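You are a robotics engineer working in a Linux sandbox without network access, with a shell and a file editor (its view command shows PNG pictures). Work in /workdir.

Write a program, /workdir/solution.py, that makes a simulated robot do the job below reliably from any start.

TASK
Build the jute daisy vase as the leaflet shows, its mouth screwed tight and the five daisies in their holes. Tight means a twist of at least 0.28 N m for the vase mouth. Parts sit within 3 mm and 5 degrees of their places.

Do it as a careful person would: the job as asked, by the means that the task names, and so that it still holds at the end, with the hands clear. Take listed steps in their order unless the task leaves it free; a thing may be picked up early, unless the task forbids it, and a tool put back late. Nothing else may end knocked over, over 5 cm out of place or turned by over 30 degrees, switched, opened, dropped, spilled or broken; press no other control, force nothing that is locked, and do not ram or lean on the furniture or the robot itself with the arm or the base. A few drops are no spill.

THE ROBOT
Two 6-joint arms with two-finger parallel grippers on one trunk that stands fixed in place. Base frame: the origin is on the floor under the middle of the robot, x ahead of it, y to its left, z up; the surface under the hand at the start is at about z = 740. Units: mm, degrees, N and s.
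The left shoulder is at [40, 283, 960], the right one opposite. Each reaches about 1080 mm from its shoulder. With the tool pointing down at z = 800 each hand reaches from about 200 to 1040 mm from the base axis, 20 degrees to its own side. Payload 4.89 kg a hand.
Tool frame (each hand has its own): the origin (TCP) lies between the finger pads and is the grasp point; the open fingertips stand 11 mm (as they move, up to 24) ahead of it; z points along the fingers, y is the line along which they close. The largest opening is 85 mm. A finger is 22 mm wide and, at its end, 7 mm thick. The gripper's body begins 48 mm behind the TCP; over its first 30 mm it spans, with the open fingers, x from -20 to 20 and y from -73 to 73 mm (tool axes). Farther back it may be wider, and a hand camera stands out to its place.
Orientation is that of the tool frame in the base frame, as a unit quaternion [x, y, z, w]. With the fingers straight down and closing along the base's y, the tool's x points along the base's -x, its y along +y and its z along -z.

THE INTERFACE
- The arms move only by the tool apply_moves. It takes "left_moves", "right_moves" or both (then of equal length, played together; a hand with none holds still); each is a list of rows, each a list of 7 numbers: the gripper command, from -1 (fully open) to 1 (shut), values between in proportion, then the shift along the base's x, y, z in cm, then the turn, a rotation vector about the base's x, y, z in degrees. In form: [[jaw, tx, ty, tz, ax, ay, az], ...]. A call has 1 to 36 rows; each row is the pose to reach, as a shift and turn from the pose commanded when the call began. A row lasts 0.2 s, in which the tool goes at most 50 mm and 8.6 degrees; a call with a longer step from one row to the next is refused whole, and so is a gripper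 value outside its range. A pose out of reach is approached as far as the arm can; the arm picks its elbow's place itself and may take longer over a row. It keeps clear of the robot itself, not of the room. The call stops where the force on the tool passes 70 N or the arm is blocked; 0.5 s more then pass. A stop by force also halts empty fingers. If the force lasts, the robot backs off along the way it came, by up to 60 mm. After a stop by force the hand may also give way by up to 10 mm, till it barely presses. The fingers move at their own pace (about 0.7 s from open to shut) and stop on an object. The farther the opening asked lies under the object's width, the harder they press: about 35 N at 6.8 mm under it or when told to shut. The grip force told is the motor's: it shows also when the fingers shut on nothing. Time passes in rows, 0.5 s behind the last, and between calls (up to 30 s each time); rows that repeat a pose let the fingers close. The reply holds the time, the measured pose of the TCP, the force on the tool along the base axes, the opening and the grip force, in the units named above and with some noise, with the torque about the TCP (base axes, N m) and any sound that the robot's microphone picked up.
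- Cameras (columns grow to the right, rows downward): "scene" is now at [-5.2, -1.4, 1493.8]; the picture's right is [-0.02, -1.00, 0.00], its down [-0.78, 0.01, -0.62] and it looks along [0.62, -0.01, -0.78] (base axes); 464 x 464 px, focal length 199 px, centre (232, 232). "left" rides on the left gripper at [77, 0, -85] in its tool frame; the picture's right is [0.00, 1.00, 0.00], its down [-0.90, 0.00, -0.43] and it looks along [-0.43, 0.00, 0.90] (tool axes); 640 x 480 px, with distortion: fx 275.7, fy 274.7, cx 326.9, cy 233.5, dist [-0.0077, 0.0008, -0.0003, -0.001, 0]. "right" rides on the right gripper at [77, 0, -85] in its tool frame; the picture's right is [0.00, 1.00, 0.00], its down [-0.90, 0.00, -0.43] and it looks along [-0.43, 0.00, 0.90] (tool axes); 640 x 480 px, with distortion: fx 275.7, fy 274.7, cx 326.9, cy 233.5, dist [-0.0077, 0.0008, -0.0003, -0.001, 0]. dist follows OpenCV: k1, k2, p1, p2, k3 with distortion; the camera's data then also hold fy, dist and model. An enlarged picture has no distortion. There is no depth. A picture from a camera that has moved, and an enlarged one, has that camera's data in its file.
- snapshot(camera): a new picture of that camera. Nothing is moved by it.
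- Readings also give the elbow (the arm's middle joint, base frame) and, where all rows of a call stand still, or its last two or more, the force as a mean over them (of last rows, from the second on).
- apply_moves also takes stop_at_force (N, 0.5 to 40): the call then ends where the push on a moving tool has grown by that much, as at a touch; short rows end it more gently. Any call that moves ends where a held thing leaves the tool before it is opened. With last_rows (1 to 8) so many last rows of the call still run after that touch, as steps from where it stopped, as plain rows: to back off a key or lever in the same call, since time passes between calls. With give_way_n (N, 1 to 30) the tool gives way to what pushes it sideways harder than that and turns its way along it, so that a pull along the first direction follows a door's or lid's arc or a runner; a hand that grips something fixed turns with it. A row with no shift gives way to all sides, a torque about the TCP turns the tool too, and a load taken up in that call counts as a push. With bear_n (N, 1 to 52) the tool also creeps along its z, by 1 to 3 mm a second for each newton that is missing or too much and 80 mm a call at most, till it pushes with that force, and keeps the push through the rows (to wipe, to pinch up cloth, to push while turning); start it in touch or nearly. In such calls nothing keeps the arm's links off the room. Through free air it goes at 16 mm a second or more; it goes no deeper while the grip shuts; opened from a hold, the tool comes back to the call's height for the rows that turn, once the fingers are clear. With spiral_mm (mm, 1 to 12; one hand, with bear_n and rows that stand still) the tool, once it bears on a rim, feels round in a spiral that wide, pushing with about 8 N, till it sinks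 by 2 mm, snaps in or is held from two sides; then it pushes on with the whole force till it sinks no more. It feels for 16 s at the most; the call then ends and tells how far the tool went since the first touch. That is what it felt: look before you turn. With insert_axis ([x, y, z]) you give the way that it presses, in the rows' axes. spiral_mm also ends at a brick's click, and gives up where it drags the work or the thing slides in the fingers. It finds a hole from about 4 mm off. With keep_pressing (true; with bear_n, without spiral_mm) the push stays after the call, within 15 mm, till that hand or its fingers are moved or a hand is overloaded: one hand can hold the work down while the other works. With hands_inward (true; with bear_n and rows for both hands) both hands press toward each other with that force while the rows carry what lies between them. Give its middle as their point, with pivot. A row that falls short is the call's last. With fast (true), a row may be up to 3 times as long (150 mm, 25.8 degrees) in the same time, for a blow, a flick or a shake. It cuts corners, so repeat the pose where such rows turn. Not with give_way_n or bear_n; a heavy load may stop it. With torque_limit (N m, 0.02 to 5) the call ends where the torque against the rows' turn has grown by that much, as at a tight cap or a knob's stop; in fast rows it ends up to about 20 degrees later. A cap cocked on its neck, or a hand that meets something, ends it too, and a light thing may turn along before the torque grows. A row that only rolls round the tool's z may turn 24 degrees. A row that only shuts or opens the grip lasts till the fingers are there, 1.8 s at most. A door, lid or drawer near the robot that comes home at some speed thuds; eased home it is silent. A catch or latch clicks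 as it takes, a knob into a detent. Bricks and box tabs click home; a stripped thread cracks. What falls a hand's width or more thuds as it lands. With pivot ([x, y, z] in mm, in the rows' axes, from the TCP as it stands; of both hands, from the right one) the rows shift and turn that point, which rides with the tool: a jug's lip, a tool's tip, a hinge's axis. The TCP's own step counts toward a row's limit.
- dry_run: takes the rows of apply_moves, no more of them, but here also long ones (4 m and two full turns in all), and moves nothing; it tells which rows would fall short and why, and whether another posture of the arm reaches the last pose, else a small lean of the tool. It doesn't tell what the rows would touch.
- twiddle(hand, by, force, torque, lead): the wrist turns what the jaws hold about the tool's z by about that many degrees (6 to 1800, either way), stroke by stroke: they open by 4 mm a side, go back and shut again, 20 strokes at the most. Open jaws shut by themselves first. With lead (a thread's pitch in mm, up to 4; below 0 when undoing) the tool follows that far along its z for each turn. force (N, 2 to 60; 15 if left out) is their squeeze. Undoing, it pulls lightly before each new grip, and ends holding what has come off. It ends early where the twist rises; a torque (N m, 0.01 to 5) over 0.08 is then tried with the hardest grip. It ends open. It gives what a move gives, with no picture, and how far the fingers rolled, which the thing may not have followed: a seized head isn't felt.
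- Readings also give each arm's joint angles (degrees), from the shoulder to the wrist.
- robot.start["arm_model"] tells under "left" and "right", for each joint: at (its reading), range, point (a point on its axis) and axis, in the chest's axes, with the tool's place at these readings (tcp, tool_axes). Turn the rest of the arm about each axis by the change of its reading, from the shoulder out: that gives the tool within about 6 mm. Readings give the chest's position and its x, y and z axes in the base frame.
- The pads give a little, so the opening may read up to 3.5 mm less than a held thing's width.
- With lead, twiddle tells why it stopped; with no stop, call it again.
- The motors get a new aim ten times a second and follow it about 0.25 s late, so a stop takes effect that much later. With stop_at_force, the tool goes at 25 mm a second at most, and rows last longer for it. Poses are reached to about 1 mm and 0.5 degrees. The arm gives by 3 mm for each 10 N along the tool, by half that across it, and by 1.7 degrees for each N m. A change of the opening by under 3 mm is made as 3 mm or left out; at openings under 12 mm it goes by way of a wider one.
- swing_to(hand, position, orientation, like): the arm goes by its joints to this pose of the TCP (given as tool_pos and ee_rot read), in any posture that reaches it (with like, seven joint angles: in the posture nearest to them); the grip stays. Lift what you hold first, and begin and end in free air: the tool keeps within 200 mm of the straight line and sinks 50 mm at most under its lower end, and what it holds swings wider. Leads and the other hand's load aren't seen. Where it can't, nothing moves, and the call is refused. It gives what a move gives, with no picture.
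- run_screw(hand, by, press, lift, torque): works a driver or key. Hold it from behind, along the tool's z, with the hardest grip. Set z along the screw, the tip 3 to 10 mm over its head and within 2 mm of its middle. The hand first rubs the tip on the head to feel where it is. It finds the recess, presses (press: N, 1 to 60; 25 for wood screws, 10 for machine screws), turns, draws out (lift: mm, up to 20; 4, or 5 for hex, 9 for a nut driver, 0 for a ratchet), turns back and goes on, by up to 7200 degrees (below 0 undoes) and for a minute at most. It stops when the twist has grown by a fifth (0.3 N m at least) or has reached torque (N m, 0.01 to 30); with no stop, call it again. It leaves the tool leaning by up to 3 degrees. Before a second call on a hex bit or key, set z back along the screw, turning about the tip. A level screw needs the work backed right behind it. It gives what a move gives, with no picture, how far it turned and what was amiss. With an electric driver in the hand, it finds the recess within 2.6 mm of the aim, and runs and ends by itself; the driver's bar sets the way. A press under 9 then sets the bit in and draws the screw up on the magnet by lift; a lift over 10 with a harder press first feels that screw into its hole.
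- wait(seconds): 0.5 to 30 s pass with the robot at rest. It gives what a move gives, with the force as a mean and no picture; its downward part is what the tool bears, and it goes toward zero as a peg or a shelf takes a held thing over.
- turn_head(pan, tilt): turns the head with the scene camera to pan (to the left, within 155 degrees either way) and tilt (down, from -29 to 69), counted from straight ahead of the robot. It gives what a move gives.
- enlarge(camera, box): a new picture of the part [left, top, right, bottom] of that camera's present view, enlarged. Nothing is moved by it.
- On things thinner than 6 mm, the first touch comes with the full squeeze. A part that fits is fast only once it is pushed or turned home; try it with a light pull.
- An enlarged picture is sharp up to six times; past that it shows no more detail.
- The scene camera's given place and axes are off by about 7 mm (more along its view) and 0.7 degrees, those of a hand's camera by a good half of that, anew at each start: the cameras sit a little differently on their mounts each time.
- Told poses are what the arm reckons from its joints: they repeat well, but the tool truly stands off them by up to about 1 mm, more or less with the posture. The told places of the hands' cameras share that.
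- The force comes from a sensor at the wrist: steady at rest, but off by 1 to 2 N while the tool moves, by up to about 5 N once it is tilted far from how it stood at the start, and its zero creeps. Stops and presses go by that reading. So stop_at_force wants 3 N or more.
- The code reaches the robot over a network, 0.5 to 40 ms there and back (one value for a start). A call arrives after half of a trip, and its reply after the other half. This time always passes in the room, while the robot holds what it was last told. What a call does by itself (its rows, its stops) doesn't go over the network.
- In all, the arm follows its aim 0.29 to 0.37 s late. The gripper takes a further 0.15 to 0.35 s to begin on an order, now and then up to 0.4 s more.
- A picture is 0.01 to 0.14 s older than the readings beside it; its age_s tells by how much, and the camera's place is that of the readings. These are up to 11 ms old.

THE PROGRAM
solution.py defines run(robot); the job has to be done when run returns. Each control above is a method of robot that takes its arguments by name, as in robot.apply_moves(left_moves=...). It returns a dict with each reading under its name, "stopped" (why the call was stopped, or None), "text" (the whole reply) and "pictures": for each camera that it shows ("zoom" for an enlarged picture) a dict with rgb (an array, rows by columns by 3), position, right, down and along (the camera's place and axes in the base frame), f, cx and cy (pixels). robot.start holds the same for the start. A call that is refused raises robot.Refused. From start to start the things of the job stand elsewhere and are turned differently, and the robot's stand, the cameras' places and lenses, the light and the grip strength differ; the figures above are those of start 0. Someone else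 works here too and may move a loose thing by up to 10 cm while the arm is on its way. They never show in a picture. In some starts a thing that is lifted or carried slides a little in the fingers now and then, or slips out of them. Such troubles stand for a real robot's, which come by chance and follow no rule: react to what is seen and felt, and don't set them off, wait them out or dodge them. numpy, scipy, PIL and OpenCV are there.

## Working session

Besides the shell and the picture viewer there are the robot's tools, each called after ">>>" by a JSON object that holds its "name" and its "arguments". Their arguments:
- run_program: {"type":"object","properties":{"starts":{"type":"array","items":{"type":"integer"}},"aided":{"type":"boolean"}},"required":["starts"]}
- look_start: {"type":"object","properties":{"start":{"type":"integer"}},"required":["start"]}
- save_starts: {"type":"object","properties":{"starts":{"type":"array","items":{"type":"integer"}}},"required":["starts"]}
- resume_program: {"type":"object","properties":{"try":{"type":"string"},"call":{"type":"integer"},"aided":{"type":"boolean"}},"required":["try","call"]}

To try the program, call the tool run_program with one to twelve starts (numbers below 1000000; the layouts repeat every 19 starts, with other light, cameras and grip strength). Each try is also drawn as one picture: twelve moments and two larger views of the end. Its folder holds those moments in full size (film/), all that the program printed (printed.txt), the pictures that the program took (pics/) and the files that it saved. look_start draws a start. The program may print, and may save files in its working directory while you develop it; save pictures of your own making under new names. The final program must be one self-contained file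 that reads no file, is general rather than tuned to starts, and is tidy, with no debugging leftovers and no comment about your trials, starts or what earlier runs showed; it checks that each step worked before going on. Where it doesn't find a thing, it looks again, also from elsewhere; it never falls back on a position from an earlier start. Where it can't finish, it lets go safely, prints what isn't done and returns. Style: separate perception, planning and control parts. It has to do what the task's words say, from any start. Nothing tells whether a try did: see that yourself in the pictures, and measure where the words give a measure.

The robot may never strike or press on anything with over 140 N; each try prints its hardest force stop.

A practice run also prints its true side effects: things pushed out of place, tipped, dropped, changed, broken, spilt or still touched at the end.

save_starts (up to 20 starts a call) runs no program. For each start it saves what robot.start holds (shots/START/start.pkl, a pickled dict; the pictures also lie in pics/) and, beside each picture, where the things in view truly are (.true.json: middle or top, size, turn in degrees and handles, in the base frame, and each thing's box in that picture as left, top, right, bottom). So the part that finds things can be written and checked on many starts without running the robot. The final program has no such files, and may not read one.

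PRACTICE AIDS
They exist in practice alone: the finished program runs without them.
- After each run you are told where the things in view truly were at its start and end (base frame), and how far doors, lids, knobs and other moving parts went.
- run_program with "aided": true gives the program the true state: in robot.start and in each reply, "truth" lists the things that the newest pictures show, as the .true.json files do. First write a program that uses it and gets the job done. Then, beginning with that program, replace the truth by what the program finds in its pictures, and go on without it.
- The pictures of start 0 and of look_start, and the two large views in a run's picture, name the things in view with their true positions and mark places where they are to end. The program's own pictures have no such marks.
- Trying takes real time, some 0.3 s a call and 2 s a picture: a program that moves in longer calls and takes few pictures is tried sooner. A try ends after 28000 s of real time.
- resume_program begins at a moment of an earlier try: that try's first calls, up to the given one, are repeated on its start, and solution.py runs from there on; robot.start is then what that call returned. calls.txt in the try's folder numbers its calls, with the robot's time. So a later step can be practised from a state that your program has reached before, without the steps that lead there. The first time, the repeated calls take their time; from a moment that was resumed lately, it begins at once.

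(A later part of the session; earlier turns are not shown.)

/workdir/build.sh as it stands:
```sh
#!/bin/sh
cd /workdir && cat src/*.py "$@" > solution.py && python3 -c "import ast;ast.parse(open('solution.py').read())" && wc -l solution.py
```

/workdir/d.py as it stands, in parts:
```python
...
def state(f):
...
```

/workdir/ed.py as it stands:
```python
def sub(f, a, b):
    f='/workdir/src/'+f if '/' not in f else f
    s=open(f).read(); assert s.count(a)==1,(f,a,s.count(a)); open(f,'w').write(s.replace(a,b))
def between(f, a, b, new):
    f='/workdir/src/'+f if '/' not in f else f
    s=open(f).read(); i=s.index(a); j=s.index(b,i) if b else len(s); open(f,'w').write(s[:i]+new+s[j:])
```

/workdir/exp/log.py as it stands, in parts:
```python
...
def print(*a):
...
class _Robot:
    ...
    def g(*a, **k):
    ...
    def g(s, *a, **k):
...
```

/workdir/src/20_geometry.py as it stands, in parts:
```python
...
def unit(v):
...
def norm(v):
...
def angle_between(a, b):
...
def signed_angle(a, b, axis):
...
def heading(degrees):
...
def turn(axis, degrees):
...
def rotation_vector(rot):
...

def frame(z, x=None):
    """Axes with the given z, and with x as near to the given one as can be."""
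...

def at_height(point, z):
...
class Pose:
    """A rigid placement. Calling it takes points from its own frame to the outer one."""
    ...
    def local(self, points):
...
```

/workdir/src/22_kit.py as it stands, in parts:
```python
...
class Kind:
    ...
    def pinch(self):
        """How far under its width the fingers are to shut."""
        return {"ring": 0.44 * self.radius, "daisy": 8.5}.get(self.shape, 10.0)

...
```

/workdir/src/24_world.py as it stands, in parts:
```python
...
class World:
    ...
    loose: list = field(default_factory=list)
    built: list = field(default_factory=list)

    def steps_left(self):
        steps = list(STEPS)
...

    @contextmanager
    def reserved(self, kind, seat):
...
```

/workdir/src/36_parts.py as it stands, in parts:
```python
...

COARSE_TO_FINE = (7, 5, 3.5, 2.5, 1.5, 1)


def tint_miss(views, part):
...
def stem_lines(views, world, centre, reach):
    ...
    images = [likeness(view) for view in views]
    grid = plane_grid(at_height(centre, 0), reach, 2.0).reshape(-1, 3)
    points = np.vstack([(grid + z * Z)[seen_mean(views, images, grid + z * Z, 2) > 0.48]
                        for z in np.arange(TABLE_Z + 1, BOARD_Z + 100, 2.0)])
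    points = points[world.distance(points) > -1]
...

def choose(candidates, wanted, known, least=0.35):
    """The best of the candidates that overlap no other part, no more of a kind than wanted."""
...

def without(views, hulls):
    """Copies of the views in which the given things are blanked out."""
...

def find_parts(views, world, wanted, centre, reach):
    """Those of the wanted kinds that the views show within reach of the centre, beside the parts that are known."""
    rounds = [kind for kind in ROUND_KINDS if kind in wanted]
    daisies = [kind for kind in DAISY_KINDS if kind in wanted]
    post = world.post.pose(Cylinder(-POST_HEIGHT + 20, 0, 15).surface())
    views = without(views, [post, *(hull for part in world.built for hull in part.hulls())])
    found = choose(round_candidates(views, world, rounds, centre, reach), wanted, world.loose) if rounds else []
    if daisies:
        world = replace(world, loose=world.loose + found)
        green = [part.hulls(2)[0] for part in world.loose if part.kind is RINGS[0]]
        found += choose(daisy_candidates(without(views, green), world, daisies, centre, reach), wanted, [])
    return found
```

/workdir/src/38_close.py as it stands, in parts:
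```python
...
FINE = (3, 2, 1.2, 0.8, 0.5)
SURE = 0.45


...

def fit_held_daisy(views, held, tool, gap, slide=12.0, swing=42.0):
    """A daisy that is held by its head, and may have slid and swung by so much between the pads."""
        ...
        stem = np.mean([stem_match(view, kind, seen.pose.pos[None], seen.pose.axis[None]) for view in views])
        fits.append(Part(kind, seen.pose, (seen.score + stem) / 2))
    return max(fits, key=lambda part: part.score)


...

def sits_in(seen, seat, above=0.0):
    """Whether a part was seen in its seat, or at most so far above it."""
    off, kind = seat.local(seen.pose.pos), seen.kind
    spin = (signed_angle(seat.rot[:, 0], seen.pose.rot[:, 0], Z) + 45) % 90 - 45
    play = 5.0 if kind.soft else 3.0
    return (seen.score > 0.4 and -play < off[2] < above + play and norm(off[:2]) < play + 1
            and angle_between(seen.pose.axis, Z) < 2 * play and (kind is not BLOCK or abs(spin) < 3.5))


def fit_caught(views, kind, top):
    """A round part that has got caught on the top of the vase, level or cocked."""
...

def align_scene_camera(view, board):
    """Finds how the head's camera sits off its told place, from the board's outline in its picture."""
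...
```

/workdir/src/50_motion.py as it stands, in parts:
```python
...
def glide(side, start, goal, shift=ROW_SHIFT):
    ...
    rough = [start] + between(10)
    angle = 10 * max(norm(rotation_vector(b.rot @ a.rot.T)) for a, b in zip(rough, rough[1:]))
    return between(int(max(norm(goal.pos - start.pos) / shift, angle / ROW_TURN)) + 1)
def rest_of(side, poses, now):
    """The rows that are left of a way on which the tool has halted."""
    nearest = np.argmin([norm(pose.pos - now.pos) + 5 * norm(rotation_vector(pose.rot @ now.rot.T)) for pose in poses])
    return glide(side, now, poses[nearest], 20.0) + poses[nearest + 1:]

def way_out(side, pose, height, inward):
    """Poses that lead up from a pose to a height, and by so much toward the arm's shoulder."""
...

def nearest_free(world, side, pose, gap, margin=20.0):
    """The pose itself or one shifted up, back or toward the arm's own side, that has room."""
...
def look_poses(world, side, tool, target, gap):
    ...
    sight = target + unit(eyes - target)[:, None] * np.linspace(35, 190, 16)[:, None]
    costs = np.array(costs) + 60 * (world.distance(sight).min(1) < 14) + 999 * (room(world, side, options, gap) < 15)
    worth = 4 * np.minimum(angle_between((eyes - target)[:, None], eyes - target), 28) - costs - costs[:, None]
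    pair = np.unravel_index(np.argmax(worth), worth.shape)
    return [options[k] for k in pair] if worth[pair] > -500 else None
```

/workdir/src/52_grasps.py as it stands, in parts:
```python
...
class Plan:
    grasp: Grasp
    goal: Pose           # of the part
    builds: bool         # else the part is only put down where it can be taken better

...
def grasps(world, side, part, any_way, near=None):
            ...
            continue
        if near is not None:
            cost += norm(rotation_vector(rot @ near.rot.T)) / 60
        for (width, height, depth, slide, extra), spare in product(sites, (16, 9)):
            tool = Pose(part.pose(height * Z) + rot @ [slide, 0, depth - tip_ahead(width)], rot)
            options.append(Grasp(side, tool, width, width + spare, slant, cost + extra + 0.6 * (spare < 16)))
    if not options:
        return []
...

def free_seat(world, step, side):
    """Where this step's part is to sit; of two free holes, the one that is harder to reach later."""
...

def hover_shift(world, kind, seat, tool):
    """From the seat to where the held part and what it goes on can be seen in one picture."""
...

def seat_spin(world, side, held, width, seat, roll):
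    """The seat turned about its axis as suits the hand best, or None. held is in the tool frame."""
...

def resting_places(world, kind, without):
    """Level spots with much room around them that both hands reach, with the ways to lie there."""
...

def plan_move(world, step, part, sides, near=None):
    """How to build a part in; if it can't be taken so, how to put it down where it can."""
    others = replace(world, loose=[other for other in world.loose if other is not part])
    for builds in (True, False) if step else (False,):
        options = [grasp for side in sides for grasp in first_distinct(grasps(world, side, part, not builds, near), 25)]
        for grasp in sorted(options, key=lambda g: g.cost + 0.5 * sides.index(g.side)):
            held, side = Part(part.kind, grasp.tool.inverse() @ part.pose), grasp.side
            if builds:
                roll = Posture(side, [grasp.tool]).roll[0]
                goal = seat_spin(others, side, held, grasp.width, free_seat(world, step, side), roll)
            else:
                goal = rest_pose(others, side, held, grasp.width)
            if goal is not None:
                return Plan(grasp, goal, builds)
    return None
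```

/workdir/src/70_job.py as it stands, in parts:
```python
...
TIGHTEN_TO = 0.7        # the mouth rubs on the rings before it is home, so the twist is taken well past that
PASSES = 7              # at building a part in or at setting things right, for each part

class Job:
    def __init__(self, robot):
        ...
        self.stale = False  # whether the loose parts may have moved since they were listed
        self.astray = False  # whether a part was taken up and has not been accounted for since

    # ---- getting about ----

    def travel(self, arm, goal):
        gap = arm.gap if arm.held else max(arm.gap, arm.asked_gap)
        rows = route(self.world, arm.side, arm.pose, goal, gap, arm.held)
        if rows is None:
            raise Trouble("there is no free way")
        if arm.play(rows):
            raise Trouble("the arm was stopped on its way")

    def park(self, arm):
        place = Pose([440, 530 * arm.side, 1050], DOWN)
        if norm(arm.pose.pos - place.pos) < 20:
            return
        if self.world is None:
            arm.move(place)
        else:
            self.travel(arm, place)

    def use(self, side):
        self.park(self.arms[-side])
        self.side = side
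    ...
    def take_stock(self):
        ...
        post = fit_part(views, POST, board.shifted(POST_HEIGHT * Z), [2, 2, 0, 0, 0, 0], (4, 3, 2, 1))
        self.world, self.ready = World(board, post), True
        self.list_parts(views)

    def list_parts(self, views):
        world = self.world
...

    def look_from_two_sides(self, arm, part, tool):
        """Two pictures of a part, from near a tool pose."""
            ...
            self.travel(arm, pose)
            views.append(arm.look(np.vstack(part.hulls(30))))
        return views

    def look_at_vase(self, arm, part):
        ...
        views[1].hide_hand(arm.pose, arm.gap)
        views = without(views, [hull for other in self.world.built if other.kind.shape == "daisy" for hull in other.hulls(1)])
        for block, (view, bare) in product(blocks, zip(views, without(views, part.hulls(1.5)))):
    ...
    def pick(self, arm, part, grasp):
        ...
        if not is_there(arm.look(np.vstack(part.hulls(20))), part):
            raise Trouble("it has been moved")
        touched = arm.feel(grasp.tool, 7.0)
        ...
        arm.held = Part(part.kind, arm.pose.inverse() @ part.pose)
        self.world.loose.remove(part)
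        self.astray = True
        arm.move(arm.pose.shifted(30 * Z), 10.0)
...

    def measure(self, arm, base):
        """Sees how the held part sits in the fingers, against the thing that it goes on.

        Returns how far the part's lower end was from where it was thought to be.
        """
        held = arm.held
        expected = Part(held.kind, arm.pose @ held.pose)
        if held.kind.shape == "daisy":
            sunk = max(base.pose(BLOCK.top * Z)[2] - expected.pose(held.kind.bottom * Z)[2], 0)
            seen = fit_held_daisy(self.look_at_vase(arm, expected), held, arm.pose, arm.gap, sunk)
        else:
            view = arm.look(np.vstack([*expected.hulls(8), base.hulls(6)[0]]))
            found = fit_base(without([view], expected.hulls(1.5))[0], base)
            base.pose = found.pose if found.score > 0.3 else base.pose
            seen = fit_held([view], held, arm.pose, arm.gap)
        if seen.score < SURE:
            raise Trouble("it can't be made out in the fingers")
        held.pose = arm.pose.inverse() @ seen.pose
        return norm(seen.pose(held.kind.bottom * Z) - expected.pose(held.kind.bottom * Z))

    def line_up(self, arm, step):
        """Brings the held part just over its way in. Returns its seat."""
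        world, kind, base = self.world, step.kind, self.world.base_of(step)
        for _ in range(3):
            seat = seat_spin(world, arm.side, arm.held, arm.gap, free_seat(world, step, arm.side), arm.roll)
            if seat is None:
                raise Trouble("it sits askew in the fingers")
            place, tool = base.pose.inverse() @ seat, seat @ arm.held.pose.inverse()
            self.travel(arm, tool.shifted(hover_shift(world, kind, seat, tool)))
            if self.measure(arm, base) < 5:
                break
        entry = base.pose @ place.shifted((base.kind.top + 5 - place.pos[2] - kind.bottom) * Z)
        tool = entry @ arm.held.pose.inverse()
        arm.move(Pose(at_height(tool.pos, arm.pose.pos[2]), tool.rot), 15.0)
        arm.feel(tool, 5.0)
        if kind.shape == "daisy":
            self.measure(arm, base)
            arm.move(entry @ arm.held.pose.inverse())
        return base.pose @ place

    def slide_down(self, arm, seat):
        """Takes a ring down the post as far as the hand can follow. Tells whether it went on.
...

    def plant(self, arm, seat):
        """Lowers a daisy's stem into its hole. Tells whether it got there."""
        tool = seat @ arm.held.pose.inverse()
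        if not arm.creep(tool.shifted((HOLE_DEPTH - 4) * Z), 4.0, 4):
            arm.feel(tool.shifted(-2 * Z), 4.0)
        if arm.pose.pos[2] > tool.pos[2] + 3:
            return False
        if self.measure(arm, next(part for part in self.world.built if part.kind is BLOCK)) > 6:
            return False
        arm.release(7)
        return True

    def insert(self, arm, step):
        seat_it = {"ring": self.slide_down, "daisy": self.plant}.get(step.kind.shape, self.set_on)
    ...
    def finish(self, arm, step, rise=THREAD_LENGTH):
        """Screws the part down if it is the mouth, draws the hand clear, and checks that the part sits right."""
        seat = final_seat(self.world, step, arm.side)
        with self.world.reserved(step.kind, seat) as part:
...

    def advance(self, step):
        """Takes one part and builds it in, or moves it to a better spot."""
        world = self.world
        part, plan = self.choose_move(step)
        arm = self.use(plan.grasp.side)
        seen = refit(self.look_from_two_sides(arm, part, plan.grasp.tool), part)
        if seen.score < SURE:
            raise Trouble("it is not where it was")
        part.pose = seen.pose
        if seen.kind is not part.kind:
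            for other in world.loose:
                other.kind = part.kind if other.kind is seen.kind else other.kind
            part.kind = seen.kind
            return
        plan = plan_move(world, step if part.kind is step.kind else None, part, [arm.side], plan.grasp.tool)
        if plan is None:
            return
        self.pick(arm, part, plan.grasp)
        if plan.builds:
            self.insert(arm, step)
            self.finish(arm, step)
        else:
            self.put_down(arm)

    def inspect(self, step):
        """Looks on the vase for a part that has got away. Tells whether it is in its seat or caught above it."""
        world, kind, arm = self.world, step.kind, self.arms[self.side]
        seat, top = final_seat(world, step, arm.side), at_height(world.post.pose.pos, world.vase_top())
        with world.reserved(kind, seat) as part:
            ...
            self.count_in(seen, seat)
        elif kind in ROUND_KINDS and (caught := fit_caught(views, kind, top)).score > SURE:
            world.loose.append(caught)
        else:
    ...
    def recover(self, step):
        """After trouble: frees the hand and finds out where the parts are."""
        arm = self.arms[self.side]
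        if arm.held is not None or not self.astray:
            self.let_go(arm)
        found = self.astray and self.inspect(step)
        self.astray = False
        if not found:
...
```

View /workdir/start0/pics/000_scene.png

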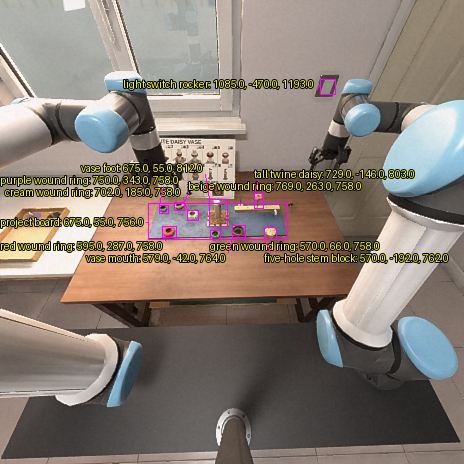

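```bash
cd /workdir && cat > e.py <<'E'
from ed import *
# ---- routes ----
between('50_motion.py','def way_out(','def nearest_free(','''def home(side):
    """Where a hand waits, out of the other's way."""
    return Pose([440, 530 * side, 1050], DOWN)


def exits(side, pose):
    """Ways to leave a pose, as a first rise and then a level shift toward the arm's shoulder or side."""
    inward = unit(at_height(shoulder(side) - pose.pos, 0))
    shifts = (0 * inward, 60 * inward, 130 * inward, 220 * inward, 110 * side * Y, 90 * inward + 150 * side * Y)
    return list(product((40, 0), shifts))


def way_out(pose, height, rise, shift):
    return [pose, Pose(at_height(pose.pos, min(pose.pos[2] + rise, height)), pose.rot),
            Pose(at_height(pose.pos, height) + shift, pose.rot)]


def route(world, side, start, goal, gap, load=None):
    """Rows that take the tool clear of everything to the goal, or None.

    The clearance asked for grows with the distance from either end.
    """
    margins = room(world, side, [start, goal], gap, load=load) - 1.5
    checked = {}

    def is_free(a, b, growth):
        key = (a.pos.tobytes(), b.pos.tobytes(), a.rot.tobytes(), b.rot.tobytes())
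        if key not in checked:
            rows = glide(side, a, b, 12.0)
            checked[key] = (room(world, side, rows, gap, load=load),
                            norm(np.array([row.pos for row in rows])[:, None] - [start.pos, goal.pos]))
        free, away = checked[key]
        return np.all(free > np.clip((margins + growth * away).min(1), -20, WIDE_BERTH))

    def detour(option):
        lift, *ends = option
        return 2 * lift + sum(norm(shift) + 3 * (40 - rise) for rise, shift in ends)

    ways = [[start, goal]]
    for lift, out, back in sorted(product((0, 35, 70, 110, 160), exits(side, start), exits(side, goal)), key=detour):
        height = max(start.pos[2], goal.pos[2]) + lift
        ways.append(way_out(start, height, *out) + way_out(goal, height, *back)[::-1])
    for growth, way in product((0.25, 0), ways):
        legs = [(a, b) for a, b in zip(way, way[1:]) if not (np.array_equal(a.pos, b.pos) and np.array_equal(a.rot, b.rot))]
        if all(is_free(a, b, growth) for a, b in sorted(legs, key=lambda leg: leg[0].rot is not leg[1].rot)):
            return [pose for a, b in legs for pose in (*glide(side, a, b), b)] or [goal]
    return None


def can_get_to(world, side, pose, gap):
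    return route(world, side, home(side), pose, gap) is not None


''')
sub('50_motion.py','''sorted(legs, key=lambda leg: leg[0].rot is not leg[1].rot)''','''sorted(legs, key=lambda leg: np.any(leg[0].rot != leg[1].rot))''')
between('50_motion.py','''    costs = np.array(costs) + 60''',None,'''    costs = np.array(costs) + 60 * (world.distance(sight).min(1) < 14) + 999 * (room(world, side, options, gap) < 15)
    costs += 0.5 * np.maximum(Posture(side, options).stretch - 770, 0)
    worth = 4 * np.minimum(angle_between((eyes - target)[:, None], eyes - target), 28) - costs - costs[:, None]
    for _ in range(6):
        pair = np.unravel_index(np.argmax(worth), worth.shape)
        if worth[pair] < -500:
            break
        barred = [k for k in pair if not can_get_to(world, side, options[k], gap)]
        if not barred:
            return [options[k] for k in pair]
        worth[barred] = worth[:, barred] = -999
    return None

''')
# ---- seats ----
between('52_grasps.py','def free_seat(','def hover_shift(','''def free_seat(world, step):
    """Where this step's part is to sit; of two free holes, the one that its twin would reach worse."""
    base = world.base_of(step)
    seats = [base.pose @ Pose(place) for place in step.places]
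    taken = [part.pose(part.kind.bottom * Z) for part in world.built if part.kind is step.kind]
    seats = [seat for seat in seats if all(norm((seat.pos - tip)[:2]) > 10 for tip in taken)]
    side = RIGHT if any(part.kind is step.kind and part.pose.pos[1] < 0 for part in world.loose) else LEFT
    return max(seats, key=lambda seat: norm(seat.pos - shoulder(side)))


def final_seat(world, step):
    """Where this step's part sits in the end; the mouth is first set on its thread."""
    return free_seat(world, step).shifted(-THREAD_LENGTH * (step.kind is MOUTH) * Z)


''')
between('52_grasps.py','def seat_spin(','def resting_places(','''def seat_spin(world, side, held, seat, roll, margin):
    """The seat turned about its axis as suits the hand best, or None. held is in the tool frame."""
    kind = held.kind
    options = [seat @ Pose(rot=turn(Z, spin)) for spin in range(0, 360, 90 if kind is BLOCK else 10)]
    tools = [option @ held.pose.inverse() for option in options]
    posture = Posture(side, tools)
    costs = np.abs(posture.roll - roll) / 200 + (np.abs(posture.roll) / 150) ** 4
    if kind.shape == "daisy":
        off_side = angle_between(posture.rot[:, :, 1], side * X)
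        costs += np.where(off_side < 45, (off_side / 20) ** 2, np.inf)
    costs[~posture.reachable] = np.inf
    best, least = None, np.inf
    for k in np.argsort(costs):
        if costs[k] >= least:
            break
        tool = tools[k]
        low = tool.shifted(max(0, world.post.pose.pos[2] - 50 - seat.pos[2]) * Z) if kind.shape == "ring" else tool
        way_in = [low.shifted(2 * Z), low.shifted(12 * Z), tool.shifted(hover_shift(world, kind, seat, tool))]
        free = min(room(world, side, way_in, 2 * kind.radius - 6 * kind.soft).min(),
                   room(world, side, [way_in[0], low @ Pose(-APPROACH * Z)], 2 * kind.radius + 8).min())
        cost = costs[k] + 0.6 * max(5 - free, 0)
        if free > margin and cost < least:
            best, least = options[k], cost
    return best


''')
between('52_grasps.py','def plan_move(',None,'''def plan_move(world, step, part, sides, near=None):
    """How to build a part in; if it can't be taken so, how to put it down where it can."""
    others = replace(world, loose=[other for other in world.loose if other is not part])
    for builds in (True, False) if step else (False,):
        options = [grasp for side in sides for grasp in first_distinct(grasps(world, side, part, not builds, near), 25)]
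        for grasp in sorted(options, key=lambda g: g.cost + 0.5 * sides.index(g.side)):
            held, side = Part(part.kind, grasp.tool.inverse() @ part.pose), grasp.side
            if builds:
                roll = Posture(side, [grasp.tool]).roll[0]
                goal = seat_spin(others, side, held, free_seat(others, step), roll, 2.5)
            else:
                goal = rest_pose(others, side, held, grasp.width)
            if goal is not None and can_get_to(world, side, grasp.tool @ Pose(-APPROACH * Z), grasp.opening):
                return Plan(grasp, builds)
    return None


''')
sub('52_grasps.py','''    goal: Pose           # of the part
''','')
sub('52_grasps.py','''        if near is not None:
            cost += norm(rotation_vector(rot @ near.rot.T)) / 60
''','''        if near is not None:
            cost += turn_between(rot, near.rot) / 60
        for failed in world.failed:
            if failed.side == side and norm(failed.tool.pos - part.pose.pos) < 100:
                cost += 0.7 + 2 * np.exp(-(turn_between(rot, failed.tool.rot) / 30) ** 2)
''')
sub('20_geometry.py','''def frame(z, x=None):''','''def turn_between(a, b):
    """The angle between two orientations."""
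    return np.degrees(np.arccos(np.clip((np.sum(a * b) - 1) / 2, -1, 1)))


def frame(z, x=None):''')
sub('50_motion.py','''10 * max(norm(rotation_vector(b.rot @ a.rot.T)) for''','''10 * max(turn_between(a.rot, b.rot) for''')
sub('50_motion.py','''5 * norm(rotation_vector(pose.rot @ now.rot.T)) for''','''5 * turn_between(pose.rot, now.rot) for''')
sub('24_world.py','''    built: list = field(default_factory=list)
''','''    built: list = field(default_factory=list)
    failed: list = field(default_factory=list)      # grasps that have led to trouble in the present step
''')
sub('22_kit.py','''"daisy": 8.5}''','''"daisy": 0.58 * self.radius}''')
# ---- finding ----
sub('36_parts.py','''    grid = plane_grid(at_height(centre, 0), reach, 2.0).reshape(-1, 3)
    points = np.vstack([(grid + z * Z)[seen_mean(views, images, grid + z * Z, 2) > 0.48]
                        for z in np.arange(TABLE_Z + 1, BOARD_Z + 100, 2.0)])''','''    grid = plane_grid(centre, reach, 2.0).reshape(-1, 3)
    points = np.vstack([(grid + z * Z)[seen_mean(views, images, grid + z * Z, 2) > 0.48] for z in np.arange(-8, 100, 2.0)])''')
between('36_parts.py','def choose(','def without(','''def choose(candidates, wanted):
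    """The best of the candidates that overlap no other of their sort, no more of a kind than wanted."""
    wanted, chosen = list(wanted), []
    for part in sorted(candidates, key=lambda p: -p.score):
        core = part.pose([0 * Z, 0.6 * part.kind.bottom * Z])
        alike = [other for other in chosen if (other.kind in DAISY_KINDS) == (part.kind in DAISY_KINDS)]
        if part.score >= FAINT and part.kind in wanted and all(other.distance(core).min() > 1.5 for other in alike):
            wanted.remove(part.kind)
            chosen.append(part)
    return chosen


''')
between('36_parts.py','def find_parts(',None,'''def find_parts(views, world, wanted, centre, reach):
    """Those of the wanted kinds that the views show within reach of the centre."""
    rounds = [kind for kind in ROUND_KINDS if kind in wanted]
    daisies = [kind for kind in DAISY_KINDS if kind in wanted]
    post = world.post.pose(Cylinder(-POST_HEIGHT + 20, 0, 15).surface())
    views = without(views, [post, *(hull for part in world.built for hull in part.hulls())])
    found = choose(round_candidates(views, world, rounds, centre, reach), wanted) if rounds else []
    green = [part.hulls(2)[0] for part in found if part.kind is RINGS[0]]
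    candidates = daisy_candidates(without(views, green), replace(world, loose=found), daisies, centre, reach)
    return found + choose(candidates, wanted)


''')
sub('36_parts.py','''COARSE_TO_FINE = (7, 5, 3.5, 2.5, 1.5, 1)
''','''COARSE_TO_FINE = (7, 5, 3.5, 2.5, 1.5, 1)
FAINT, SURE = 0.35, 0.45    # scores of a fit
''')
sub('38_close.py','''SURE = 0.45
''','')
sub('38_close.py','''        fits.append(Part(kind, seen.pose, (seen.score + stem) / 2))
    return max(fits, key=lambda part: part.score)''','''        fits.append(Part(kind, seen.pose, (seen.score + stem) / 2))
    tip = start(kind.bottom * Z)
    return max(fits, key=lambda part: part.score - 0.06 * norm(part.pose(kind.bottom * Z) - tip) / slide)''')
between('38_close.py','def sits_in(','def fit_caught(','''def sits_in(seen, seat, above=0.0):
    """Whether a part was seen in its seat, or at most so far above it. A daisy leans a little in its hole."""
    off, kind = seat.local(seen.pose.pos), seen.kind
    spin = (signed_angle(seat.rot[:, 0], seen.pose.rot[:, 0], Z) + 45) % 90 - 45
    aside, high = {"daisy": (11, 7), "ring": (6, 5)}.get(kind.shape, (4, 3))
    return (seen.score > FAINT and -high < off[2] < above + high and norm(off[:2]) < aside
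            and angle_between(seen.pose.axis, Z) < 2 * high and (kind is not BLOCK or abs(spin) < 3.5))


''')
# ---- job ----
f='70_job.py'
between(f,'    def travel(','    def use(','''    def travel(self, arm, goal):
        gap = arm.gap if arm.held else max(arm.gap, arm.asked_gap)
        for stops in ([arm.pose, goal], [arm.pose, home(arm.side), goal]):
            legs = [route(self.world, arm.side, a, b, gap, arm.held) for a, b in zip(stops, stops[1:])]
            if all(legs):
                if arm.play(sum(legs, [])):
                    raise Trouble("the arm was stopped on its way")
                return
        raise Trouble("there is no free way")

    def park(self, arm):
        if norm(arm.pose.pos - home(arm.side).pos) < 20:
            return
        if self.world is None:
            arm.move(home(arm.side))
        else:
            self.travel(arm, home(arm.side))

''')
between(f,'    def list_parts(','    def look_from_two_sides(','''    def list_parts(self, views, shift=(0, 0)):
        """Adds what a sweep shows to what is known of the loose parts."""
        world = self.world
        world.leaflet = world.leaflet or find_leaflet(views, world.board)
        wanted = [step.kind for step in world.steps_left()]
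        centre, reach = world.board([shift[0] - 25, 0, 0]), (245, 500 + shift[1])
        world.loose = choose(find_parts(views, replace(world, loose=[]), wanted, centre, reach) + world.loose, wanted)

    def search(self, kind):
        """Looks over the table again, and farther out as long as no part of this kind shows clearly."""
        for part in self.world.loose:
            part.score = FAINT
        for shift in SWEEP_SHIFTS:
            self.list_parts(self.sweep(shift), shift)
            if any(part.kind is kind and part.score > SURE for part in self.world.loose):
                return

''')
sub(f,'''PASSES = 7 ''','''SWEEP_SHIFTS = ((0, 0), (-200, 0), (60, 40), (-30, 260), (-220, 260))
PASSES = 7 ''')
sub(f,'''        self.world, self.ready = World(board, post), True
''','''        self.world, self.ready, self.stale = World(board, post), True, False
''')
sub(f,'''            raise Trouble("it has been moved")''','''            self.world.loose.remove(part)
            raise Trouble("it has been moved")''')
between(f,'    def measure(','    def slide_down(','''    def measure(self, arm, base):
        """Sees how the held part sits in the fingers, against the thing that it goes on.

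        Returns how far the part's lower end was from where it was thought to be.
        """
        held = arm.held
        expected = Part(held.kind, arm.pose @ held.pose)
        if held.kind.shape == "daisy":
            seen = fit_held_daisy(self.look_at_vase(arm, expected), held, arm.pose, arm.gap, 12, 42)
        else:
            view = arm.look(np.vstack([*expected.hulls(8), base.hulls(6)[0]]))
            found = fit_base(without([view], expected.hulls(1.5))[0], base)
            base.pose = found.pose if found.score > 0.3 else base.pose
            seen = fit_held([view], held, arm.pose, arm.gap)
        if seen.score < SURE:
            raise Trouble("it can't be made out in the fingers")
        held.pose = arm.pose.inverse() @ seen.pose
        return norm(seen.pose(held.kind.bottom * Z) - expected.pose(held.kind.bottom * Z))

    def line_up(self, arm, step):
        """Brings the held part just over its way in. Returns its seat."""
        world, held, base = self.world, arm.held, self.world.base_of(step)
        for _ in range(3):
            seat = seat_spin(world, arm.side, held, free_seat(world, step), arm.roll, -0.5)
            if seat is None:
                raise Trouble("it sits askew in the fingers")
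            place, tool = base.pose.inverse() @ seat, seat @ held.pose.inverse()
            self.travel(arm, tool.shifted(hover_shift(world, held.kind, seat, tool)))
            if self.measure(arm, base) < 5:
                break
        entry = base.pose @ place.shifted((base.kind.top + 5 - place.pos[2] - held.kind.bottom) * Z)
        tool = entry @ held.pose.inverse()
        arm.move(Pose(at_height(tool.pos, arm.pose.pos[2]), tool.rot), 15.0)
        arm.feel(tool, 5.0)
        if held.kind.shape == "daisy":
            views = self.look_at_vase(arm, Part(held.kind, arm.pose @ held.pose))
            seen = fit_held_daisy(views, held, arm.pose, arm.gap, 3, 3)
            if seen.score > SURE:
                held.pose = arm.pose.inverse() @ seen.pose
                arm.move(entry @ held.pose.inverse())
        return base.pose @ place

''')
between(f,'    def plant(','    def insert(','''    def plant(self, arm, seat):
        """Lowers a daisy's stem into its hole. Tells whether it met the hole's bottom."""
        tool = seat @ arm.held.pose.inverse()
        touched = arm.creep(tool.shifted((HOLE_DEPTH - 4) * Z), 4.0, 4) or arm.feel(tool.shifted(-5 * Z), 4.0)
        if not touched or arm.pose.pos[2] > tool.pos[2] + 6:
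            return False
        arm.release(7)
        return True

''')
sub(f,'''        self.astray = False

    def finish(''','''        self.astray, self.world.failed = False, []

    def finish(''')
sub(f,'seat = final_seat(self.world, step, arm.side)','seat = final_seat(self.world, step)')
sub(f,'final_seat(world, step, arm.side), at_height','final_seat(world, step), at_height')
between(f,'    def advance(','    def inspect(','''    def advance(self, step):
        """Takes one part and builds it in, or moves it to a better spot."""
        world = self.world
        part, plan = self.choose_move(step)
        arm, self.tried = self.use(plan.grasp.side), plan.grasp
        seen = refit(self.look_from_two_sides(arm, part, plan.grasp.tool), part)
        if seen.score < SURE:
            world.loose.remove(part)
            raise Trouble("it is not where it was")
        part.pose = seen.pose
        if seen.kind is not part.kind:
            for other in world.loose:
                other.kind = part.kind if other.kind is seen.kind else other.kind
            part.kind = seen.kind
            return
        plan = plan_move(world, step if part.kind is step.kind else None, part, [arm.side], plan.grasp.tool)
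        if plan is None:
            world.failed.append(self.tried)
            return
        self.tried = plan.grasp
        self.pick(arm, part, plan.grasp)
        if plan.builds:
            self.insert(arm, step)
            self.finish(arm, step)
        else:
            self.put_down(arm)

''')
sub(f,'''        elif kind in ROUND_KINDS and (caught := fit_caught(views, kind, top)).score > SURE:
''','''        elif (caught := fit_caught(views, world, kind)).score > SURE:
''')
sub(f,'''        seat, top = final_seat(world, step), at_height(world.post.pose.pos, world.vase_top())
''','''        seat = final_seat(world, step)
''')
between('38_close.py','def fit_caught(','def align_scene_camera(','''def fit_caught(views, world, kind):
    """A part that has got caught on the top of the vase, level or cocked."""
    if kind.shape == "daisy":
        top = world.base_of(STEPS[-1]).pose(BLOCK.top * Z)
        fits = daisy_candidates(views, world, [kind], top, (90, 90))
        return max((fit for fit in fits if fit.pose.pos[2] > top[2] - 30), key=lambda seen: seen.score,
                   default=Part(kind, Pose(top)))
    top = at_height(world.post.pose.pos, world.vase_top())
    leans = [np.eye(3)] + [turn(heading(yaw), 14) for yaw in range(0, 360, 90)]
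    starts = [Pose(top + (rise - kind.bottom) * Z, lean) for rise in (-12, -6, 0) for lean in leans]
    return max((fit_closely(views, kind, start) for start in starts), key=lambda seen: seen.score)


''')
sub(f,'''        self.astray = False  # whether''','''        self.tried = None   # the grasp that was last planned
        self.astray = False  # whether''')
sub(f,'''        arm = self.arms[self.side]
        if arm.held is not None or not self.astray:''','''        arm = self.arms[self.side]
        if self.tried is not None:
            self.world.failed.append(self.tried)
            self.tried = None
        if arm.held is not None or not self.astray:''')
sub('38_close.py','gap, slide=12.0, swing=42.0):','gap, slide, swing):')
E
python3 e.py && ./build.sh exp/log.py && grep -n "look_from_two_sides(arm, part, Pose" -A3 src/70_job.py
```

```text
2166 solution.py
375:            views = self.look_from_two_sides(arm, part, Pose(seat.pos, DOWN))[:1] + self.look_at_vase(arm, part)
376-            seen = self.see_seated(views, kind, seat)
377-            on_thread = kind is MOUTH and sits_in(seen, seat, THREAD_LENGTH)
378-            if on_thread:
```

```bash
cd /workdir && export OMP_NUM_THREADS=1 && cat > e.py <<'E'
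from ed import *
f='70_job.py'
sub(f,'''            views.append(arm.look(np.vstack(part.hulls(30))))
        return views''','''            views.append(arm.look(np.vstack(part.hulls(30))))
        return without(views, self.world.flowers())''')
sub(f,'''without(views, [hull for other in self.world.built if other.kind.shape == "daisy" for hull in other.hulls(1)])''','''without(views, self.world.flowers())''')
sub('24_world.py','''    @contextmanager''','''    def flowers(self):
        """The hulls of the daisies that stand in the vase."""
        return [hull for part in self.built if part.kind in DAISY_KINDS for hull in part.hulls(1)]

    @contextmanager''')
E
python3 e.py; cat > t.py <<'E'
from d import *
import time
from multiprocessing import Pool
def one(f):
    w=state(f); st=w.steps_left()[0]; out=[]
    for part in [p for p in w.loose if p.kind is st.kind]:
        t=time.time(); pl=plan_move(w,st,part,[1,-1]); t1=time.time()-t
        if pl is None: out.append('None'); continue
        g=pl.grasp; t=time.time()
        L=look_poses(w,g.side,g.tool,part.pose((part.kind.top+part.kind.bottom)/2*Z),MAX_GAP)
        ok=L and [bool(route(w,g.side,a,b,gp)) for a,b,gp in ((L[0],L[1],85),(L[1],L[0],85),(L[0],g.tool@Pose(-APPROACH*Z),85),(L[1],g.tool@Pose(-APPROACH*Z),85))]
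        out.append(f'{g.side} b{int(pl.builds)} sl{g.slant} c{g.cost:.1f} {t1:.1f}s {"ok" if ok and all(ok) else ok} {time.time()-t:.1f}s')
    return f'{f[9:]} {st.kind.name[:5]} '+' | '.join(out)
fs=[f for f in sorted(glob.glob('runs/026*/s[0-9]*.pkl'))]
for r in Pool(2).imap(one,fs):
    if any(k in r for k in('short','middl','tall','None','False')): print(r)
E
timeout 570 python3 t.py
```

```text
start0/s220.pkl short -1 b1 sl60 c1.2 0.4s ok 0.2s | 1 b1 sl80 c6.8 0.5s ok 1.0s
start0/s269.pkl short 1 b1 sl80 c6.7 0.5s ok 1.5s
start0/s337.pkl short 1 b1 sl60 c1.4 1.0s ok 0.2s | 1 b1 sl60 c1.1 0.7s ok 0.2s
start0/s367.pkl short 1 b1 sl60 c1.1 0.8s ok 0.2s
start0/s432.pkl short 1 b1 sl60 c1.1 0.7s ok 0.2s
start0/s462.pkl middl 1 b0 sl90 c3.3 3.5s ok 0.3s | 1 b0 sl-140 c5.1 6.0s ok 2.9s
start0/s477.pkl middl 1 b0 sl-140 c5.1 5.9s ok 2.9s | 1 b1 sl60 c1.3 0.7s ok 0.2s
start0/s507.pkl middl 1 b0 sl-140 c5.1 6.1s ok 3.1s
start0/s523.pkl middl 1 b1 sl50 c1.8 1.4s ok 0.2s
start0/s562.pkl middl -1 b1 sl60 c1.6 0.7s ok 0.2s
start0/s604.pkl middl 1 b1 sl70 c2.4 0.7s ok 0.2s
start0/s634.pkl tall  1 b1 sl40 c1.2 3.2s ok 0.3s
start0/s700.pkl tall  1 b1 sl60 c0.6 1.1s ok 0.2s
start0/s760.pkl tall  1 b1 sl70 c0.9 0.9s ok 0.2s
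start0/s817.pkl tall  1 b1 sl60 c0.6 1.0s ok 0.2s
start14/s254.pkl short -1 b1 sl70 c2.5 0.4s ok 0.2s | 1 b1 sl40 c1.5 1.9s [True, True, True, False] 2.4s
start14/s285.pkl short -1 b1 sl50 c3.1 0.5s ok 0.3s
start14/s335.pkl short 1 b1 sl60 c1.2 0.7s ok 0.2s
start14/s384.pkl short 1 b1 sl60 c1.2 0.8s ok 0.2s
start14/s433.pkl short 1 b1 sl60 c1.2 0.8s ok 0.2s
start14/s482.pkl short 1 b1 sl60 c1.2 0.7s ok 0.2s
start14/s531.pkl short 1 b1 sl60 c1.2 0.7s ok 0.2s
start14/s563.pkl short 1 b1 sl50 c0.3 1.5s ok 0.2s
start2/s234.pkl short 1 b1 sl70 c2.6 0.3s ok 0.2s | -1 b1 sl70 c2.2 0.4s ok 0.2s
start2/s264.pkl short 1 b1 sl50 c6.3 0.4s ok 0.2s
start2/s314.pkl short -1 b1 sl60 c1.3 0.8s ok 0.2s
start2/s363.pkl short -1 b1 sl60 c1.2 0.8s ok 0.2s
start2/s412.pkl short -1 b1 sl60 c1.2 0.8s ok 0.2s
start2/s461.pkl short -1 b1 sl60 c1.2 0.8s ok 0.2s
start2/s510.pkl short -1 b1 sl60 c1.2 0.8s ok 0.2s
start2/s559.pkl short -1 b1 sl60 c1.3 0.8s ok 0.2s
start3/s270.pkl short 1 b1 sl80 c3.5 0.5s ok 0.3s | -1 b1 sl70 c1.8 0.4s ok 0.2s
start3/s300.pkl short -1 b1 sl80 c3.4 0.5s ok 1.4s
start3/s330.pkl middl -1 b1 sl70 c1.5 0.3s ok 0.2s | -1 b0 sl-140 c4.2 1.8s ok 0.6s
start3/s360.pkl middl -1 b0 sl-140 c4.2 1.9s ok 0.7s
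start3/s378.pkl middl -1 b0 sl-140 c4.3 2.1s ok 0.7s
start3/s394.pkl middl 1 b1 sl60 c1.4 1.3s ok 0.3s
start3/s431.pkl middl 1 b0 sl-130 c3.9 3.7s ok 0.2s
start3/s446.pkl middl -1 b1 sl50 c1.1 1.4s ok 0.2s
start3/s477.pkl tall  1 b1 sl60 c1.5 1.5s ok 5.6s
start3/s497.pkl tall  1 b1 sl60 c1.5 1.5s ok 5.7s
start3/s515.pkl tall  1 b1 sl60 c1.5 1.5s ok 5.5s
start3/s535.pkl tall  1 b1 sl60 c1.5 1.4s ok 5.8s
start4/s271.pkl short 1 b0 sl-140 c3.9 1.2s ok 0.2s | -1 b1 sl50 c2.1 0.8s ok 0.2s
start4/s301.pkl short 1 b0 sl-140 c3.9 1.3s ok 1.2s
start4/s317.pkl short 1 b1 sl50 c0.9 1.1s ok 0.2s
start4/s349.pkl short 1 b1 sl50 c1.6 0.9s ok 0.2s
start4/s379.pkl middl 1 b1 sl80 c5.9 0.4s ok 0.3s | 1 b1 sl60 c2.8 0.4s ok 0.3s
start4/s398.pkl middl 1 b1 sl80 c6.1 0.4s ok 0.3s | 1 b1 sl60 c2.7 0.4s ok 0.3s
start4/s417.pkl middl 1 b1 sl60 c2.8 0.4s ok 0.3s | 1 b1 sl80 c6.1 0.4s ok 0.3s
start4/s436.pkl middl 1 b1 sl80 c5.5 0.4s ok 0.3s | 1 b1 sl60 c2.8 0.4s ok 0.3s
start4/s455.pkl middl 1 b1 sl80 c6.0 0.4s ok 0.3s | 1 b1 sl60 c2.8 0.4s ok 0.3s
start4/s474.pkl middl 1 b1 sl80 c5.6 0.4s ok 0.3s | 1 b1 sl60 c2.8 0.4s ok 0.3s
start4/s493.pkl middl 1 b1 sl80 c5.9 0.4s ok 0.3s | 1 b1 sl60 c2.8 0.4s ok 0.3s
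start7/s230.pkl short -1 b0 sl-130 c3.9 1.0s ok 0.2s | 1 b1 sl70 c4.0 0.6s ok 0.2s
start7/s279.pkl short -1 b0 sl-130 c3.9 1.0s ok 0.2s
start7/s295.pkl short 1 b1 sl60 c0.7 1.0s ok 0.2s
start7/s411.pkl short 1 b1 sl70 c2.4 0.6s ok 0.2s | 1 b1 sl50 c2.6 0.7s ok 0.2s
start7/s441.pkl short 1 b1 sl60 c1.3 0.7s ok 0.2s
start7/s506.pkl short 1 b1 sl60 c1.3 0.7s ok 0.2s
start7/s536.pkl middl -1 b1 sl70 c2.4 0.3s ok 0.2s | 1 b1 sl70 c2.8 2.0s [True, True, True, False] 5.3s
start7/s592.pkl middl 1 b1 sl70 c2.8 2.1s [True, True, True, False] 5.4s
start7/s610.pkl middl 1 b1 sl70 c2.8 2.3s [True, True, True, False] 5.2s
start7/s670.pkl middl 1 b1 sl70 c2.7 0.6s ok 0.3s
start7/s733.pkl middl 1 b1 sl60 c1.8 0.8s ok 0.2s
start7/s800.pkl middl 1 b1 sl60 c1.6 0.7s ok 0.2s
start7/s853.pkl middl 1 b1 sl60 c1.8 0.6s ok 0.2s
```

```bash
cd /workdir && sed -i 's/^PASSES = 7 /PASSES = 6 /' src/70_job.py && ./build.sh exp/log.py
```

```text
2170 solution.py
```

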